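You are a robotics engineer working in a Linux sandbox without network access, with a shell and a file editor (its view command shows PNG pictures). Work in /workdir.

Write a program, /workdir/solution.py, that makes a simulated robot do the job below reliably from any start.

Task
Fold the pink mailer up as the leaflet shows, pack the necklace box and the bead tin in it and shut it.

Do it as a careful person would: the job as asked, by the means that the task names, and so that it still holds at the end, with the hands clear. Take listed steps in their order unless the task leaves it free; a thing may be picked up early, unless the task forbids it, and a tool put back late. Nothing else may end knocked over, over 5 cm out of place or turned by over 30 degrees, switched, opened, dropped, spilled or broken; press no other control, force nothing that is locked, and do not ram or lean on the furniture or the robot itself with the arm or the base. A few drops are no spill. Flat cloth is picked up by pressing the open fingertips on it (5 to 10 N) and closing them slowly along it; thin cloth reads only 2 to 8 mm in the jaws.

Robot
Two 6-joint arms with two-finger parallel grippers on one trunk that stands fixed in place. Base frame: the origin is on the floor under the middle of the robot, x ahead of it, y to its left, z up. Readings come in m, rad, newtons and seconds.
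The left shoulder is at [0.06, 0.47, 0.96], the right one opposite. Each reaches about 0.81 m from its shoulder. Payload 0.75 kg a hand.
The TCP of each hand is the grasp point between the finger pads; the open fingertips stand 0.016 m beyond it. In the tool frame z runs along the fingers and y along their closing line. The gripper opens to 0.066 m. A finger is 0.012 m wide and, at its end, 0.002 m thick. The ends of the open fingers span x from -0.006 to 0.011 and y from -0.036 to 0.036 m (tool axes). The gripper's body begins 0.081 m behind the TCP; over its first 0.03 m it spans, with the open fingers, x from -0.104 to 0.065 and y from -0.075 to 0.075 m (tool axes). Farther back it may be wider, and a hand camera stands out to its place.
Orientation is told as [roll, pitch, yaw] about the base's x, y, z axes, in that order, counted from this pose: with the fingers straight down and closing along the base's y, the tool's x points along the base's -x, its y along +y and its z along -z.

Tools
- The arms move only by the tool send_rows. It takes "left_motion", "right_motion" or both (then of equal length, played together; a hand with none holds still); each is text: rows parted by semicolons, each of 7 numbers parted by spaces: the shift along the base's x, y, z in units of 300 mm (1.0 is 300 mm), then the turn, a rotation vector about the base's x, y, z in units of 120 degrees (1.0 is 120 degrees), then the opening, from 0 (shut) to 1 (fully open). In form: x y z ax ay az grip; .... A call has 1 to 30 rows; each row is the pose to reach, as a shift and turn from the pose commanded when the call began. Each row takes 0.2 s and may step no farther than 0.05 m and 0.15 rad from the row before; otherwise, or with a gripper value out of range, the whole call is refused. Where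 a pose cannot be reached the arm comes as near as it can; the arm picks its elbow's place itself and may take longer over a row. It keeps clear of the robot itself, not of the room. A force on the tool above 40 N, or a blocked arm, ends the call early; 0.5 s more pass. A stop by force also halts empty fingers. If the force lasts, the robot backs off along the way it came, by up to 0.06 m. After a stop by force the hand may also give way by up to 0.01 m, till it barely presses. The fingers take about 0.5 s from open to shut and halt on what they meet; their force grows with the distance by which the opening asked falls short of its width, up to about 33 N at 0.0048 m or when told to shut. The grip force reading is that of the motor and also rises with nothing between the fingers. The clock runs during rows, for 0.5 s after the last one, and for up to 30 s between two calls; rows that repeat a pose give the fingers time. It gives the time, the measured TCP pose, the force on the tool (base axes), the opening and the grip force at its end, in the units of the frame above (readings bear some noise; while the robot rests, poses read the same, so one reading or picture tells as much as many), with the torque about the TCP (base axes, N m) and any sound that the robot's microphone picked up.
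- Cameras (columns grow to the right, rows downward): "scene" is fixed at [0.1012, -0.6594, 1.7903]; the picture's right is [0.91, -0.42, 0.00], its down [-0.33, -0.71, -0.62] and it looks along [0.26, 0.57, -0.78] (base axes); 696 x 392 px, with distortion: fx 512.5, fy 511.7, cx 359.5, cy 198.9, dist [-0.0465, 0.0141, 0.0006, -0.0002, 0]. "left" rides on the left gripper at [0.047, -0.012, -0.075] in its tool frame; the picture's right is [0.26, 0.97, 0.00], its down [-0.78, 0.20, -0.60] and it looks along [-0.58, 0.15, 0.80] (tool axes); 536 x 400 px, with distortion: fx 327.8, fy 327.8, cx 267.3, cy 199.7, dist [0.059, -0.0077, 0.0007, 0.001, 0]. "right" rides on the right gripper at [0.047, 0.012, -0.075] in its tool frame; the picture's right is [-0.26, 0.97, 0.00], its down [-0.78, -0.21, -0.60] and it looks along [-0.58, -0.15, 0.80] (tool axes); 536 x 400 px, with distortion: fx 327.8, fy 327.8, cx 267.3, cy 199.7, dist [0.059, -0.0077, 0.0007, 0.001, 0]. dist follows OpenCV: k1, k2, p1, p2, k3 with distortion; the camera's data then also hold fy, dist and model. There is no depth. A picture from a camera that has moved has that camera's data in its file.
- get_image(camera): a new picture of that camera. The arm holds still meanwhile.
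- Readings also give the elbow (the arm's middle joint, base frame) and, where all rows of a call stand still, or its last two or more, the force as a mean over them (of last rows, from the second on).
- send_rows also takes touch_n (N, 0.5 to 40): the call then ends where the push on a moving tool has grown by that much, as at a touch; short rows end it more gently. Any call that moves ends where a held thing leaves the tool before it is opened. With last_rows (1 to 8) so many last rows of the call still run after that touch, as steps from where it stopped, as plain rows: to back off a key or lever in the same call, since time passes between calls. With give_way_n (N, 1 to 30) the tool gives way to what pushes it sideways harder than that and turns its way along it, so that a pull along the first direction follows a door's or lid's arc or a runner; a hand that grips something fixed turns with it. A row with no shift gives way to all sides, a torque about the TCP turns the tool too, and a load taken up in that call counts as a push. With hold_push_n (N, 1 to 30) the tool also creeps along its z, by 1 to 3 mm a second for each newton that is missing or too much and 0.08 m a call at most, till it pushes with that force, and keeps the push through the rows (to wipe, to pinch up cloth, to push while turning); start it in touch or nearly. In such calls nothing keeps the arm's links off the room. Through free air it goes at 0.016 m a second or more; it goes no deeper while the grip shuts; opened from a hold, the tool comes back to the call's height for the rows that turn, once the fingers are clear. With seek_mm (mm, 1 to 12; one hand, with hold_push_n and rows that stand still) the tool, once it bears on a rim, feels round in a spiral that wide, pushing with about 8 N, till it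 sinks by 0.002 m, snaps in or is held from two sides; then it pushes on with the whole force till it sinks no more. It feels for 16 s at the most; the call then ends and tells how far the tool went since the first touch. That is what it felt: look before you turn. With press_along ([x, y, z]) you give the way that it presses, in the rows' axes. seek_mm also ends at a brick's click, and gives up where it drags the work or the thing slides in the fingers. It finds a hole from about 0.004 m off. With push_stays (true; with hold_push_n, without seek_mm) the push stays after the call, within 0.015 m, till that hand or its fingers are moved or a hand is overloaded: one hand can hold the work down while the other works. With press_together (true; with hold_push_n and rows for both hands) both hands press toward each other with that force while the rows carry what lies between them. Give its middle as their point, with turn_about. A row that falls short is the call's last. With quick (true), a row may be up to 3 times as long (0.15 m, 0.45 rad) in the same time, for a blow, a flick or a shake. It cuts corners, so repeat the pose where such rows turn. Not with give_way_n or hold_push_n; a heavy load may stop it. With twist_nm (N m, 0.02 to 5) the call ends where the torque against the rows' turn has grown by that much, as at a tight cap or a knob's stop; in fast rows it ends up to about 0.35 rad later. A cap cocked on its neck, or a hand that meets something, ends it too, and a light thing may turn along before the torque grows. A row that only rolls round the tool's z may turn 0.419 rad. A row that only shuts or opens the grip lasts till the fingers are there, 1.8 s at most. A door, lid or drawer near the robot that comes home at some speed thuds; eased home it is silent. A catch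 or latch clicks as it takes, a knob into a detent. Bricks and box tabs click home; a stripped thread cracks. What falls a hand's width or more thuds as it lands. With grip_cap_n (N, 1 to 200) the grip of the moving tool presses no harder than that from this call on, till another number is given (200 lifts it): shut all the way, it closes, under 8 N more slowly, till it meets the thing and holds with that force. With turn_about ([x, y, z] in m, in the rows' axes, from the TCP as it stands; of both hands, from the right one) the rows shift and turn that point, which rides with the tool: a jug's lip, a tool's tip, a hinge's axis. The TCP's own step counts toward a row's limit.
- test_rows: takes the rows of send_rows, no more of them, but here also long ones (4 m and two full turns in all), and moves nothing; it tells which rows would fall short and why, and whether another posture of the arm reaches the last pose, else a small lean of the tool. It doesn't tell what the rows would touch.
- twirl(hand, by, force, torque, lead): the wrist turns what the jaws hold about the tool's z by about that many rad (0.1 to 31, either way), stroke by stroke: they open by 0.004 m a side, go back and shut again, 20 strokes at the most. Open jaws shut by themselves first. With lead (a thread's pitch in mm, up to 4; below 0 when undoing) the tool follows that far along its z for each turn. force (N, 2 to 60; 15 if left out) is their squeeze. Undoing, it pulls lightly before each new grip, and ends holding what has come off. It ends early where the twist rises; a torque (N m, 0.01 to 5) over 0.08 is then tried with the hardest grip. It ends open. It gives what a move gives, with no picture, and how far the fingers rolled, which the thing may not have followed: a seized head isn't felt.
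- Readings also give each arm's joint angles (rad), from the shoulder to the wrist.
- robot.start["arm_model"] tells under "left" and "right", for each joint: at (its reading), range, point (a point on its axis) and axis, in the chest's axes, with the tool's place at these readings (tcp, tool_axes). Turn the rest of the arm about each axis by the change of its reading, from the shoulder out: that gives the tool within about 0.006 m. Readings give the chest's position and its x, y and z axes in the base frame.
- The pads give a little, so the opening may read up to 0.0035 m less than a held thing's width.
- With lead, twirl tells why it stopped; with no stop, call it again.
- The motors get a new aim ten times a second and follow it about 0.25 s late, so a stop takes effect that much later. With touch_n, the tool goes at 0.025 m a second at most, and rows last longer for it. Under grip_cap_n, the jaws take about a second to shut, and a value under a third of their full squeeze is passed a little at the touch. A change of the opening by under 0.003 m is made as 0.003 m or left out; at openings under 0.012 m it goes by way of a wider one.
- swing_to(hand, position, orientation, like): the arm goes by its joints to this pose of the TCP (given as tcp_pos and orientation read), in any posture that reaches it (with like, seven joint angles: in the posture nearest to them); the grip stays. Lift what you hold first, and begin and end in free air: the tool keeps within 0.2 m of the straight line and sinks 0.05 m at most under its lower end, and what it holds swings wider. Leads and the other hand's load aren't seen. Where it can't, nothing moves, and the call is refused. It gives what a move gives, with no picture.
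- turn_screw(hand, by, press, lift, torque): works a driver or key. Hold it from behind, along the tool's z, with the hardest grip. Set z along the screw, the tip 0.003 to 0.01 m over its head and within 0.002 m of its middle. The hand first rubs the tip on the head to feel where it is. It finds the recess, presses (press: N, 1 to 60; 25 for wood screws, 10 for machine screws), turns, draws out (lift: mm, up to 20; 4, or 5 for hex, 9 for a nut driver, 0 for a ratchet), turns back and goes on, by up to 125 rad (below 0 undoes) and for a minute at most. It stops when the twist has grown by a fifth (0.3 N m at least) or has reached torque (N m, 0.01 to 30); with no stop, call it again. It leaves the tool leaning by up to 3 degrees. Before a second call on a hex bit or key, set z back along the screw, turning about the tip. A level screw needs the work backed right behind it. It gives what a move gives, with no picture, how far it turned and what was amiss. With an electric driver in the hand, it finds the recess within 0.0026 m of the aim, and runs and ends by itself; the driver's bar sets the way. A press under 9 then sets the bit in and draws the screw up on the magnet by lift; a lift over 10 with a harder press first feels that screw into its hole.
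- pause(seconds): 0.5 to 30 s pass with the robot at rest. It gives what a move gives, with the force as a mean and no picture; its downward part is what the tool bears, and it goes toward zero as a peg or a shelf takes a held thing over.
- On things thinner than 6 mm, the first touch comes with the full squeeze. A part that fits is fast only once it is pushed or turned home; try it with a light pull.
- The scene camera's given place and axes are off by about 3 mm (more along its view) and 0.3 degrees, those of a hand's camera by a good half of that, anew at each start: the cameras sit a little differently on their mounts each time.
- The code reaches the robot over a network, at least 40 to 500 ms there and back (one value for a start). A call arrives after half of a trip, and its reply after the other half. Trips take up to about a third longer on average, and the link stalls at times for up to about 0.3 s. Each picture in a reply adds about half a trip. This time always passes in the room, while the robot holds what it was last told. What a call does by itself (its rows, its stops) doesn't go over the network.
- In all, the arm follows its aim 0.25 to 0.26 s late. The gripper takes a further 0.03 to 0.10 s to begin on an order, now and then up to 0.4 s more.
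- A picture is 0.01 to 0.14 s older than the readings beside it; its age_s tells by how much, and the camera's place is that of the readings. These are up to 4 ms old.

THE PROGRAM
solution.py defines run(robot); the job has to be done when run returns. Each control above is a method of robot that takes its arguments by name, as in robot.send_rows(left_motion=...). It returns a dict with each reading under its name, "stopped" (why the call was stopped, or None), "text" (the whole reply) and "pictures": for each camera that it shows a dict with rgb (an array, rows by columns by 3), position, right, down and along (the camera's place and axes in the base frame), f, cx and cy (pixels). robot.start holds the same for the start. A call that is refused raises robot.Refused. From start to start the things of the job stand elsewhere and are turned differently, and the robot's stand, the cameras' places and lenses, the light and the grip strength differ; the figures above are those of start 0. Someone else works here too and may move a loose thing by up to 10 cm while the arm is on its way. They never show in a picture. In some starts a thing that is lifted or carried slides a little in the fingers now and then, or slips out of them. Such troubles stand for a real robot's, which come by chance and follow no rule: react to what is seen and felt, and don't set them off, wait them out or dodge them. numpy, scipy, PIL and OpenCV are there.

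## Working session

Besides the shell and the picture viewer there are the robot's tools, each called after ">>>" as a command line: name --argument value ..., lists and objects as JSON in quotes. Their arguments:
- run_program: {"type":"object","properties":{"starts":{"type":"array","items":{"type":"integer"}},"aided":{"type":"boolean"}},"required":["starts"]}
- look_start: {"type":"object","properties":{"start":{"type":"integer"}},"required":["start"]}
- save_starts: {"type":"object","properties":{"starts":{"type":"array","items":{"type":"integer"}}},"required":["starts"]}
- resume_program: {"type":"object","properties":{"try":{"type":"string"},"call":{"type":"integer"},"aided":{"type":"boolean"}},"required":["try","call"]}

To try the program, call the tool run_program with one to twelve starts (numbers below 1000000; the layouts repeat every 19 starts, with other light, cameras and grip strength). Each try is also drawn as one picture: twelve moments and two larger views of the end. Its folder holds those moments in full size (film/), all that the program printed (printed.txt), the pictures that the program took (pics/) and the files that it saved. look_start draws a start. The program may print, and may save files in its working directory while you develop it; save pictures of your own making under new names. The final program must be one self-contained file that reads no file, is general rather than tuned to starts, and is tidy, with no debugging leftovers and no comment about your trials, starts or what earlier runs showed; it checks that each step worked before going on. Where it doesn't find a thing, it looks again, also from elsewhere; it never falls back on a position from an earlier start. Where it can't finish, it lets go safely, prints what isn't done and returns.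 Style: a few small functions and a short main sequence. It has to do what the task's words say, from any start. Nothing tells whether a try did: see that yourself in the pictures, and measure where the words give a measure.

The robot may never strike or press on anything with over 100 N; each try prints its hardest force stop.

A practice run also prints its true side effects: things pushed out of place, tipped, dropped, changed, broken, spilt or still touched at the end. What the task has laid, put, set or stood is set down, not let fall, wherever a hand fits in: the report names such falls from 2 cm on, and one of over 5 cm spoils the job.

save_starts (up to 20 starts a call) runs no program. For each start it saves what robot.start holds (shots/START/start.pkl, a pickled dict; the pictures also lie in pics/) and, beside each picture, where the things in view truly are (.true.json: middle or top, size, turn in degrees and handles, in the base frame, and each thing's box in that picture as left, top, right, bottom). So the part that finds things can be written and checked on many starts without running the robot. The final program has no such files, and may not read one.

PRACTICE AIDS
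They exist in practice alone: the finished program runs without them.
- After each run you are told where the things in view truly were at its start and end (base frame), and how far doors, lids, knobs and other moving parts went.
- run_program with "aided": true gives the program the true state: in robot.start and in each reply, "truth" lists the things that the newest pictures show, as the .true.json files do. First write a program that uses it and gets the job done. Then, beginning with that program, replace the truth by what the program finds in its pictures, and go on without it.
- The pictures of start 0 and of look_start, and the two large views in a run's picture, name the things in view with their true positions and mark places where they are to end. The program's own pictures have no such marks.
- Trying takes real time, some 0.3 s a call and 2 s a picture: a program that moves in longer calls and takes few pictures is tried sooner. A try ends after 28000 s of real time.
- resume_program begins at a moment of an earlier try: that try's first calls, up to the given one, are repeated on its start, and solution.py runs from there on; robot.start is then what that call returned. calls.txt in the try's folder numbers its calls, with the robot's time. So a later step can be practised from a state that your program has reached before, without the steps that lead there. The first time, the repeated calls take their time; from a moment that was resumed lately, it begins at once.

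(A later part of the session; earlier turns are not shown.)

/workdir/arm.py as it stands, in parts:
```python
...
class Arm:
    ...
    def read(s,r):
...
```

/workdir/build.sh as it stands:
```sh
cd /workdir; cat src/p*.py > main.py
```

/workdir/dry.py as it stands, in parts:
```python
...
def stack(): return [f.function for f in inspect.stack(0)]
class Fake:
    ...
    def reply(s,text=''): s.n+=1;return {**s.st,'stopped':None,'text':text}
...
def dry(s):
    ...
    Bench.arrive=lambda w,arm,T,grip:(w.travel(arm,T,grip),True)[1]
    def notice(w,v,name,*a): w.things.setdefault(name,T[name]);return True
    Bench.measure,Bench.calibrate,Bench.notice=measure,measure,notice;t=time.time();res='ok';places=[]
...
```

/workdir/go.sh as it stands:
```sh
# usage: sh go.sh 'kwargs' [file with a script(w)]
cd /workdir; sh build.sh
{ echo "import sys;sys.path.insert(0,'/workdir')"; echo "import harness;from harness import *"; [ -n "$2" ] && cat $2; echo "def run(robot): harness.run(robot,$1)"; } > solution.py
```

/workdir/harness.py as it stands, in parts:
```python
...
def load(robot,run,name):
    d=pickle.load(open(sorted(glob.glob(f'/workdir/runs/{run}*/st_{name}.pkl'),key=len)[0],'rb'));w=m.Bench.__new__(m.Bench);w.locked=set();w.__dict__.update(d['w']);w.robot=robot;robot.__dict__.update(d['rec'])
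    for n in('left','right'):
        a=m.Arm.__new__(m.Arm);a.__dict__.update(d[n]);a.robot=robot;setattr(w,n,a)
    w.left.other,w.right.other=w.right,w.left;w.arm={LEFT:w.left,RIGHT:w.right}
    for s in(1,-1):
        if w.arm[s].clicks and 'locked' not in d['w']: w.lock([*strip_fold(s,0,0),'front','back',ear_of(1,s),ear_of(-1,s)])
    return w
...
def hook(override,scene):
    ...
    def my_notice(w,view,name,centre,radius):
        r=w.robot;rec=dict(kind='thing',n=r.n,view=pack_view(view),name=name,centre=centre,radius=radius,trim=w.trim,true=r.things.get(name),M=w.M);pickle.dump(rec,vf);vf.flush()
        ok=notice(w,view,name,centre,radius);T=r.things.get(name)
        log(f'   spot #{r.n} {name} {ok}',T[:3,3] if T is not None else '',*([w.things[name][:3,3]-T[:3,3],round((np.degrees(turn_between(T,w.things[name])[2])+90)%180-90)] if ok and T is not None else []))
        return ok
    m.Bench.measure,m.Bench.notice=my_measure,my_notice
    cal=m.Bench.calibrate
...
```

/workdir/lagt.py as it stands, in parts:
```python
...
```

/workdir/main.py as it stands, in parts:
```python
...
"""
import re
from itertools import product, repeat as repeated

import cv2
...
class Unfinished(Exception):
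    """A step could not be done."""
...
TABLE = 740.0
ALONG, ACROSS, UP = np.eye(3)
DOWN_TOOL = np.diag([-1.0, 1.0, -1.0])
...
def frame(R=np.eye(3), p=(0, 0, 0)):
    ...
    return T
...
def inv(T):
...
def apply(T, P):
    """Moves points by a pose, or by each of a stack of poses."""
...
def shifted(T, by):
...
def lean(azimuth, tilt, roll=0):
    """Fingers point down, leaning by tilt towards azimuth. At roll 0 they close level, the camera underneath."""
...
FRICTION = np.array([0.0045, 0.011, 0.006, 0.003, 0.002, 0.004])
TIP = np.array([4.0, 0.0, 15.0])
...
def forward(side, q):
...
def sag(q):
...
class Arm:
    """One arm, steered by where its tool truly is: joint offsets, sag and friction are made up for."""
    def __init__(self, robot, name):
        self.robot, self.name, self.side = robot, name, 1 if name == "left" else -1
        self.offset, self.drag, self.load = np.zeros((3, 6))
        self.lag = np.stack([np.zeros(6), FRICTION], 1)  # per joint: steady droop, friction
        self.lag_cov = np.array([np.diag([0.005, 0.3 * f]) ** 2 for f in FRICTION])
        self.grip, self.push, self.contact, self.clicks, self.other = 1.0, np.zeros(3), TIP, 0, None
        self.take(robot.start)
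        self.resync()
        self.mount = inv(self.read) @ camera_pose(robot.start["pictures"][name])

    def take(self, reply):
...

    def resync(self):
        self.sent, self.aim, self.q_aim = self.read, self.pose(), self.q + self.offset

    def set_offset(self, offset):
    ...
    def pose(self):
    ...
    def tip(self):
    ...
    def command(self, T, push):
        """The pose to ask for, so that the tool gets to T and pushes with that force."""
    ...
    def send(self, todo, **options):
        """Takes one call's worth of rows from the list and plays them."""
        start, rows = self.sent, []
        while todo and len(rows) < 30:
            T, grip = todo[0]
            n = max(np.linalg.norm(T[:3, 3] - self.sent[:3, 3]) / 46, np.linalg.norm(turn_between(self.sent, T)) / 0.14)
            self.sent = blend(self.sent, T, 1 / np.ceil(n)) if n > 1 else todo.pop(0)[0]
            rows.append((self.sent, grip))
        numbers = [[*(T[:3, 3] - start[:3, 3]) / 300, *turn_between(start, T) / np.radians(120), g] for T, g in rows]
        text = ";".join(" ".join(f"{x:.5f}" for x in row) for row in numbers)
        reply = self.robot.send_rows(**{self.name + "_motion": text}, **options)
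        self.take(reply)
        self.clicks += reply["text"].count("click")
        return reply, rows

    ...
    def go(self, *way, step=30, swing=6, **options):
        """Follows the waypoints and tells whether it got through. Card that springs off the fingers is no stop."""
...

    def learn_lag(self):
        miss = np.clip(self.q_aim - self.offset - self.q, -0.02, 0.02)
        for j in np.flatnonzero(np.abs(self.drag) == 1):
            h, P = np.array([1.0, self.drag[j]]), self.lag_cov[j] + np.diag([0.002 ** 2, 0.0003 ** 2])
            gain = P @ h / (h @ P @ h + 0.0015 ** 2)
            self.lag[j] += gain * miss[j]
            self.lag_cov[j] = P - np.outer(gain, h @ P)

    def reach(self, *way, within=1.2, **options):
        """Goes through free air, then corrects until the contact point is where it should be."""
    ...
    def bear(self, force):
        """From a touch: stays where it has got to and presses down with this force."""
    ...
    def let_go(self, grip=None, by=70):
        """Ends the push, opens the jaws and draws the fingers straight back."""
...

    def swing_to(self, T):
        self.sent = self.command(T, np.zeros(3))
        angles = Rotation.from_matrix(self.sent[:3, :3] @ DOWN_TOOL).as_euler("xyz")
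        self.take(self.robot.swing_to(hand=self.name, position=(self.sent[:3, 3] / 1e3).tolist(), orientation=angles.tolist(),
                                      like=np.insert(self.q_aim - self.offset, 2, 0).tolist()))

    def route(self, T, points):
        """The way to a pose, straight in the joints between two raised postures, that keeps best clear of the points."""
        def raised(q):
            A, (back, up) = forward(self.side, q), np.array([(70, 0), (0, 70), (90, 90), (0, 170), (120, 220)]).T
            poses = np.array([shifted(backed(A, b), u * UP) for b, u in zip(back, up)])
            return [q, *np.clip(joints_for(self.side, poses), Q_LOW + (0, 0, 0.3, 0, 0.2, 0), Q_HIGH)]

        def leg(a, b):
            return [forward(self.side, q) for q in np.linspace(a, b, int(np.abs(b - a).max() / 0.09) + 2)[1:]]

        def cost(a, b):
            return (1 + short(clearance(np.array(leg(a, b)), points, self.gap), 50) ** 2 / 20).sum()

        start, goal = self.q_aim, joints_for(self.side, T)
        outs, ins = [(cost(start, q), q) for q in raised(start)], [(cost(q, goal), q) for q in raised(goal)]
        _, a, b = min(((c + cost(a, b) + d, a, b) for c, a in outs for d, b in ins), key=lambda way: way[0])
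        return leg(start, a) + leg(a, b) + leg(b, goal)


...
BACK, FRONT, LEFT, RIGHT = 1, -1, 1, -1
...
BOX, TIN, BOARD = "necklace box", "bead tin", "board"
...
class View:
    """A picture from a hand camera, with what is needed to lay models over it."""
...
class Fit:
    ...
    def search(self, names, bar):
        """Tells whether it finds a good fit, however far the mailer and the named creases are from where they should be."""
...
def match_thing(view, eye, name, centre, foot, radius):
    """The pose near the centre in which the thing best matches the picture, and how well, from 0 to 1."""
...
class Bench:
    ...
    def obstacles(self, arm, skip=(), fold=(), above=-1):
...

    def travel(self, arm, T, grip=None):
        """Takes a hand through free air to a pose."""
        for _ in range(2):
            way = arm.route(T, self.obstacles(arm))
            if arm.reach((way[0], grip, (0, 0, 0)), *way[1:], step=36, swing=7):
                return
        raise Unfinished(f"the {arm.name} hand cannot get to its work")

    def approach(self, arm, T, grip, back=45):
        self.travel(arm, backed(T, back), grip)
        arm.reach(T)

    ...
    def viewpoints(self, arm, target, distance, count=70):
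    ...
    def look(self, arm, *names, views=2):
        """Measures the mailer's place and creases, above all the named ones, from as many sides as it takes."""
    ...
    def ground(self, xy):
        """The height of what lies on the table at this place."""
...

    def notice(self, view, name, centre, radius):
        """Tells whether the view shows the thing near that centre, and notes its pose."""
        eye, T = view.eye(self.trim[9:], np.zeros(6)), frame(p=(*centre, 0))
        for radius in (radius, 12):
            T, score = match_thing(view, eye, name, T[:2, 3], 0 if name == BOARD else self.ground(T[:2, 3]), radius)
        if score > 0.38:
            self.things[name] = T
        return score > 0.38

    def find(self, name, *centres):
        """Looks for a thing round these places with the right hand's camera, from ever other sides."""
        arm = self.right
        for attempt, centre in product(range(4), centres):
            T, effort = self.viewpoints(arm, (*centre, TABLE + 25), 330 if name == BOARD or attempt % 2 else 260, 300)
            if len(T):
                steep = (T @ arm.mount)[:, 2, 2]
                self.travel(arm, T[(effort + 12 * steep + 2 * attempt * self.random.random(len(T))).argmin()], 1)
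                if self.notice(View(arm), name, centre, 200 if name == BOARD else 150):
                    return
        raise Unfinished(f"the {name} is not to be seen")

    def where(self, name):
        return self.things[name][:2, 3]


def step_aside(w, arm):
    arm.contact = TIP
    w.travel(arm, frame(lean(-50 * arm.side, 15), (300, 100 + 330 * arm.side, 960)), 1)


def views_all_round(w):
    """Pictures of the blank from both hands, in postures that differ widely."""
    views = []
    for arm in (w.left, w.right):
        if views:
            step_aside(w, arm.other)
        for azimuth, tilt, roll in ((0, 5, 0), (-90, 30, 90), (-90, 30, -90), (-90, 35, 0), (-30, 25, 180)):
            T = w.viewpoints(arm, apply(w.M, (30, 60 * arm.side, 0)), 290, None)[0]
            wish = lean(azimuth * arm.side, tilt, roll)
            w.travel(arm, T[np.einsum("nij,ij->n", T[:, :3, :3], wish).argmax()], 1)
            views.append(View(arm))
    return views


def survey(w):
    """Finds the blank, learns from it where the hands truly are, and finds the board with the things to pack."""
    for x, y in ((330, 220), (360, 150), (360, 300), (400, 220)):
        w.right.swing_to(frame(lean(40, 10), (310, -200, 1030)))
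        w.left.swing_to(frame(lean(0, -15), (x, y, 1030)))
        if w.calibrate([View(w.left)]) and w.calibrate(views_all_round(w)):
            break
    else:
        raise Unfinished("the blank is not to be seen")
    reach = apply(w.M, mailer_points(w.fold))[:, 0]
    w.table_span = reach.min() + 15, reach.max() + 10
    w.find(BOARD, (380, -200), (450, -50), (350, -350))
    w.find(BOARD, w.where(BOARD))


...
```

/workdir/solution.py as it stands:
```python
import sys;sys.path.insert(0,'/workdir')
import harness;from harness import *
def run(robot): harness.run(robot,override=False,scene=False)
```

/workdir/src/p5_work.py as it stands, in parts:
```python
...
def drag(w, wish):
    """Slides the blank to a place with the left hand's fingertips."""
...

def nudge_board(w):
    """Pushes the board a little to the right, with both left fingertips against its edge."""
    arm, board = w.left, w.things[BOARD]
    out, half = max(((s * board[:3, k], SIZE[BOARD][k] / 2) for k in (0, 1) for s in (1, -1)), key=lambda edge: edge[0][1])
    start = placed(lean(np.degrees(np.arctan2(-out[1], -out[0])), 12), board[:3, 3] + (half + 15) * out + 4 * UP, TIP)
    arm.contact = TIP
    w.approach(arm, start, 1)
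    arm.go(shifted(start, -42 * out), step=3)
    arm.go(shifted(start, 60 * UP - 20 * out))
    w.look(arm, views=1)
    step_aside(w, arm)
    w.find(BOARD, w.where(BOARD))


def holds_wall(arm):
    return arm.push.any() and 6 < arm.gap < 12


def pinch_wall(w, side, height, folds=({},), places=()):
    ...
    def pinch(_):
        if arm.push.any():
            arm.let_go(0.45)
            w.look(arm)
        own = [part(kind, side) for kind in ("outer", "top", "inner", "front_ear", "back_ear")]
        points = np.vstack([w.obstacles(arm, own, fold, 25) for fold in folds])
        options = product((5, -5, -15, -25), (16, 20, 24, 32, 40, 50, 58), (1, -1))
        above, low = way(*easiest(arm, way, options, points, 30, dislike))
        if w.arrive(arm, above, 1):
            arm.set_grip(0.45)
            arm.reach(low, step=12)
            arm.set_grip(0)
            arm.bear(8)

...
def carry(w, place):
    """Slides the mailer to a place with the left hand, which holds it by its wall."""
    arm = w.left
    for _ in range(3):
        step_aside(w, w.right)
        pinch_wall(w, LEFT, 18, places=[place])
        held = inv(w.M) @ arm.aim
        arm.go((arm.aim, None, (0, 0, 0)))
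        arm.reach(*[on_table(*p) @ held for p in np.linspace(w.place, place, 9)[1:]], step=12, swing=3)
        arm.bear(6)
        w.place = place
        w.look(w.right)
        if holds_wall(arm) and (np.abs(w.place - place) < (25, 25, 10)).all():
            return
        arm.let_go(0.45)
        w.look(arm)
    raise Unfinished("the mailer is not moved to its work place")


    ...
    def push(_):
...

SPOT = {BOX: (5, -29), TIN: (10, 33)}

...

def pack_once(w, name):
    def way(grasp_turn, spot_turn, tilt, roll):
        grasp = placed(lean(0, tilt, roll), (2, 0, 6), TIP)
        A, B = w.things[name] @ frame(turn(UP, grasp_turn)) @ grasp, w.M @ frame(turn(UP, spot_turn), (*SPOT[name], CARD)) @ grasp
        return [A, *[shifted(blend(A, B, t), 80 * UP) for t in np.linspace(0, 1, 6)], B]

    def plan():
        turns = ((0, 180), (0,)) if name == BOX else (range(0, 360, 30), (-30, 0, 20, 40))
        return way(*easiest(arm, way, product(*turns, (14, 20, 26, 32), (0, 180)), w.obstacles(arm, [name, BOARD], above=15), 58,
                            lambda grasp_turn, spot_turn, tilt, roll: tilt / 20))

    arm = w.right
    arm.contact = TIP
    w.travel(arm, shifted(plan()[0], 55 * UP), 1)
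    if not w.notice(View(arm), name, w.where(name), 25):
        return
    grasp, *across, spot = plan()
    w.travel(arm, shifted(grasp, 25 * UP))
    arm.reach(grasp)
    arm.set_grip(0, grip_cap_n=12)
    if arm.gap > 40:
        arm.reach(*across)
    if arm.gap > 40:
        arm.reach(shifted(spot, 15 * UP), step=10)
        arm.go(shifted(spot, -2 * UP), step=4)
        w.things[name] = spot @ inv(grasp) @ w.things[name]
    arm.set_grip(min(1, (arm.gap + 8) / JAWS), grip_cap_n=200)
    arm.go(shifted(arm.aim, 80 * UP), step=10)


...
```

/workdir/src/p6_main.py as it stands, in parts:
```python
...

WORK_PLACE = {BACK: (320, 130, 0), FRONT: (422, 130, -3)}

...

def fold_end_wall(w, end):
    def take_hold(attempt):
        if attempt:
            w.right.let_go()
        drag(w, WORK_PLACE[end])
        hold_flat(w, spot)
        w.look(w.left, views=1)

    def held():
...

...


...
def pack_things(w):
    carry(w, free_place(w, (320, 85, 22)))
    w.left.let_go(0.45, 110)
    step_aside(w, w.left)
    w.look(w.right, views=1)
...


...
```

View /workdir/v/a.png

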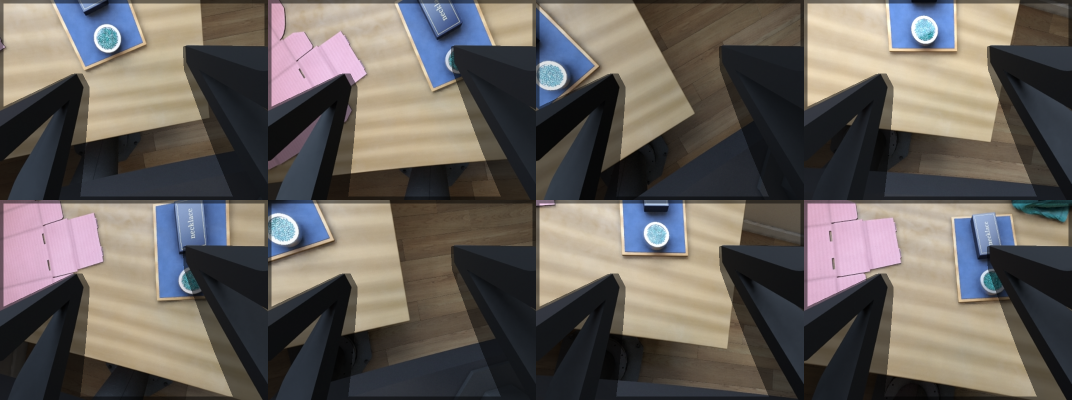

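```bash
cd /workdir; cp -r src old/src_075; cat > /tmp/e.py <<'E'
def edit(path,*pairs):
    s=open(path).read()
    for a,b in pairs:
        assert s.count(a)==1,(path,s.count(a),a[:60])
        s=s.replace(a,b)
    open(path,'w').write(s)
def cut(path,start,end,new=''):
    s=open(path).read();i=s.index(start);j=s.index(end,i);open(path,'w').write(s[:i]+new+s[j:])
E
cp /tmp/e.py ed.py; python3 - <<'E'
from ed import *
P1,P4,P5,P6=['src/'+n for n in('p1_arm.py','p4_bench.py','p5_work.py','p6_main.py')]
cut(P5,'def nudge_board','def holds_wall')
cut(P6,'WORK_PLACE =','def fold_end_wall')
edit(P6,("drag(w, WORK_PLACE[end])","drag(w, {BACK: (320, 130, 0), FRONT: (422, 130, -3)}[end])"),
("""    w.left.let_go(0.45, 110)
""","""    step_aside(w, w.right)
    w.left.let_go(0.45, 110)
"""))
edit(P1,
("""        self.lag = np.stack([np.zeros(6), FRICTION], 1)  # per joint: steady droop, friction
        self.lag_cov = np.array([np.diag([0.005, 0.3 * f]) ** 2 for f in FRICTION])
""",""),
("""        self.take(robot.start)
        self.resync()
""","""        self.take(robot.start)
        self.resync()
        self.forget_lag()
"""),
("""    def resync(self):
        self.sent, self.aim, self.q_aim = self.read, self.pose(), self.q + self.offset
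""","""    def lose_track(self):
        \"\"\"After a stop, rows count from where the tool was then: about the reading, less the sag since.\"\"\"
        self.sent, self.adrift = forward(self.side, self.q - sag(self.q)), True

    def resync(self):
        self.lose_track()
        self.aim, self.q_aim = self.pose(), self.q + self.offset
"""),
("""                self.sent, row = self.read, re.search(r"in row (\\d+)", reply["text"])
""","""                self.lose_track()
                row = re.search(r"in row (\\d+)", reply["text"])
"""),
("""        self.take(reply)
        self.sent = self.read
""","""        self.take(reply)
        self.lose_track()
"""),
("""    def learn_lag(self):
""","""    def forget_lag(self):
        self.lag = np.stack([np.zeros(6), FRICTION], 1)  # per joint: steady droop, friction
        self.lag_cov = np.array([np.diag([0.005, 0.3 * f]) ** 2 for f in FRICTION])

    def learn_lag(self):
"""))
cut(P1,"    def swing_to(self, T):","    def route(",'''    def swing_to(self, T):
        """Moves by an absolute command, after which it is sure again what rows count from."""
        self.forget_lag()
        sent = self.command(T, np.zeros(3))
        angles = Rotation.from_matrix(sent[:3, :3] @ DOWN_TOOL).as_euler("xyz")
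        self.take(self.robot.swing_to(hand=self.name, position=(sent[:3, 3] / 1e3).tolist(), orientation=angles.tolist(),
                                      like=np.insert(self.q_aim - self.offset, 2, 0).tolist()))
        self.sent, self.adrift = sent, False

''')
edit(P1,("import re\n","import re\nfrom contextlib import suppress\n"))
cut(P4,"    def travel(","    def approach(",'''    def travel(self, arm, T, grip=None, right_of_way=True):
        """Takes a hand through free air to a pose. If that fails, the other hand makes way, unless it is busy."""
        for _ in range(3):
            way = arm.route(T, self.obstacles(arm))
            if arm.reach((way[0], grip, (0, 0, 0)), *way[1:], step=36, swing=7):
                if arm.adrift:
                    with suppress(self.robot.Refused):
                        arm.swing_to(T)
                    arm.reach(T)
                return
            if right_of_way and not arm.other.push.any():
                self.step_aside(arm.other, False)
        raise Unfinished(f"the {arm.name} hand cannot get to its work")

    def step_aside(self, arm, right_of_way=True):
        arm.contact = TIP
        self.travel(arm, frame(lean(-50 * arm.side, 15), (300, 100 + 330 * arm.side, 960)), 1, right_of_way)

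''')
cut(P4,"def step_aside(w, arm):","def views_all_round")
cut(P4,"    def notice(","    def where(",'''    def notice(self, view, name, centre, radius):
        """Tells whether the view shows the thing near that centre, and where it most likely is. Notes its pose if sure."""
        eye, T = view.eye(self.trim[9:], np.zeros(6)), frame(p=(*centre, 0))
        for radius in (radius, 12):
            T, score = match_thing(view, eye, name, T[:2, 3], 0 if name == BOARD else self.ground(T[:2, 3]), radius)
        if score > 0.35:
            self.things[name] = T
        return score > 0.35, T[:2, 3]

    def find(self, name, *centres):
        """Looks for a thing round these places with the right hand's camera, from ever other sides, and follows up hints."""
        arm = self.right
        for attempt, centre in product(range(3), centres):
            for radius in (200 if name == BOARD else 150, 60):
                T, effort = self.viewpoints(arm, (*centre, TABLE + 25), 330 if name == BOARD or attempt % 2 else 260, 300)
                if len(T):
                    steep = (T @ arm.mount)[:, 2, 2]
                    self.travel(arm, T[(effort + 12 * steep + 2 * attempt * self.random.random(len(T))).argmin()], 1)
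                    sure, centre = self.notice(View(arm), name, centre, radius)
                    if sure:
                        return
        raise Unfinished(f"the {name} is not to be seen")

''')
edit(P4,("w.find(BOARD, (380, -200), (450, -50), (350, -350))","w.find(BOARD, *w.place[:2] + [(40, -390), (-30, -300), (120, -300), (0, -500)])"))
import re
for p in (P4,P5,P6):
    s=open(p).read();s=re.sub(r"step_aside\(w, ([\w.]+)\)",r"w.step_aside(\1)",s);open(p,'w').write(s)
edit(P5,("""        arm.bear(6)
        w.place = place
""","""        arm.bear(6)
        M = arm.pose() @ inv(held)
        w.place = np.r_[M[:2, 3], np.degrees(np.arctan2(M[1, 0], M[0, 0]))]
"""),
("""        arm.let_go(0.45)
        w.look(arm)
    raise Unfinished("the mailer is not moved""","""        w.step_aside(w.right)
        arm.let_go(0.45)
        w.look(arm)
    raise Unfinished("the mailer is not moved"""),
("SPOT = {BOX: (5, -29)","SPOT = {BOX: (3, -29)"),
("def pack_once(w, name):",'''def set_down(arm, T):
    """Lowers the held thing from above a pose, and tells whether it got there. If it meets the rim, it is lifted again."""
    arm.go(shifted(T, 50 * UP), step=5)
    if arm.tip()[2] > apply(T, TIP)[2] + 58:
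        arm.go(shifted(T, 80 * UP))
        return False
    arm.reach(shifted(T, 15 * UP), step=10)
    arm.go(shifted(T, -2 * UP), step=4)
    return True


def pack_once(w, name):'''),
("""    w.travel(arm, shifted(plan()[0], 55 * UP), 1)
    if not w.notice(View(arm), name, w.where(name), 25):
""","""    w.travel(arm, shifted(plan()[0] @ frame(p=30 * ALONG), 60 * UP), 1)
    if not w.notice(View(arm), name, w.where(name), 25)[0]:
"""),
("""    if arm.gap > 40:
        arm.reach(shifted(spot, 15 * UP), step=10)
        arm.go(shifted(spot, -2 * UP), step=4)
        w.things[name] = spot @ inv(grasp) @ w.things[name]
""","""    if arm.gap > 40 and set_down(arm, spot):
        w.things[name] = spot @ inv(grasp) @ w.things[name]
    elif arm.gap > 40:
        arm.reach(*across[::-1])
        set_down(arm, grasp)
"""))
edit('harness.py',("ok=notice(w,view,name,centre,radius);T=","ok,hint=notice(w,view,name,centre,radius);T="),("        return ok\n","        return ok,hint\n"),
("a=m.Arm.__new__(m.Arm);a.__dict__","a=m.Arm.__new__(m.Arm);a.adrift=True;a.__dict__"))
edit('dry.py',("w.things.setdefault(name,T[name]);return True","w.things.setdefault(name,T[name]);return True,T[name][:2,3]"))
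E
sh build.sh; grep -n "step_aside" main.py | wc -l; grep -n "centres\|\*w.place" main.py; python3 dry.py 1 | cut -c1-600
```

```text
10
964:    def find(self, name, *centres):
967:        for attempt, centre in product(range(3), centres):
1007:    w.find(BOARD, *w.place[:2] + [(40, -390), (-30, -300), (120, -300), (0, -500)])
1 ok 603 t1659 cpu82 [300, 162, 0] [426, 230, -3] [426, 230, -3] [302, 140, 17] [320, 85, 22]
    l body drag 2.32; l slack q5 raise_end_wall/grip_from_under/travel -0.0; l body fold_ear/travel -5.34; l travel fold_ear/travel -5.34; l body carry -5.48; r slack q5 fold_ear/travel -0.06; r slack q5 fold_ear -0.02; l body fold_side_wall/carry -5.5; l body  -1.64; r travel pack/pack_once/travel 0.77; r body pack/pack_once/set_down 0.61; r body pack/pack_once 0.61; l travel pinch_wall/travel 4.81; l body pinch_wall 3.35; l slack q4 shut_lid/travel -0.0; l body shut_lid -2.79;
```

```bash
cd /workdir; sh go.sh 'override=False,scene=False'
```

```text
(no output)
```

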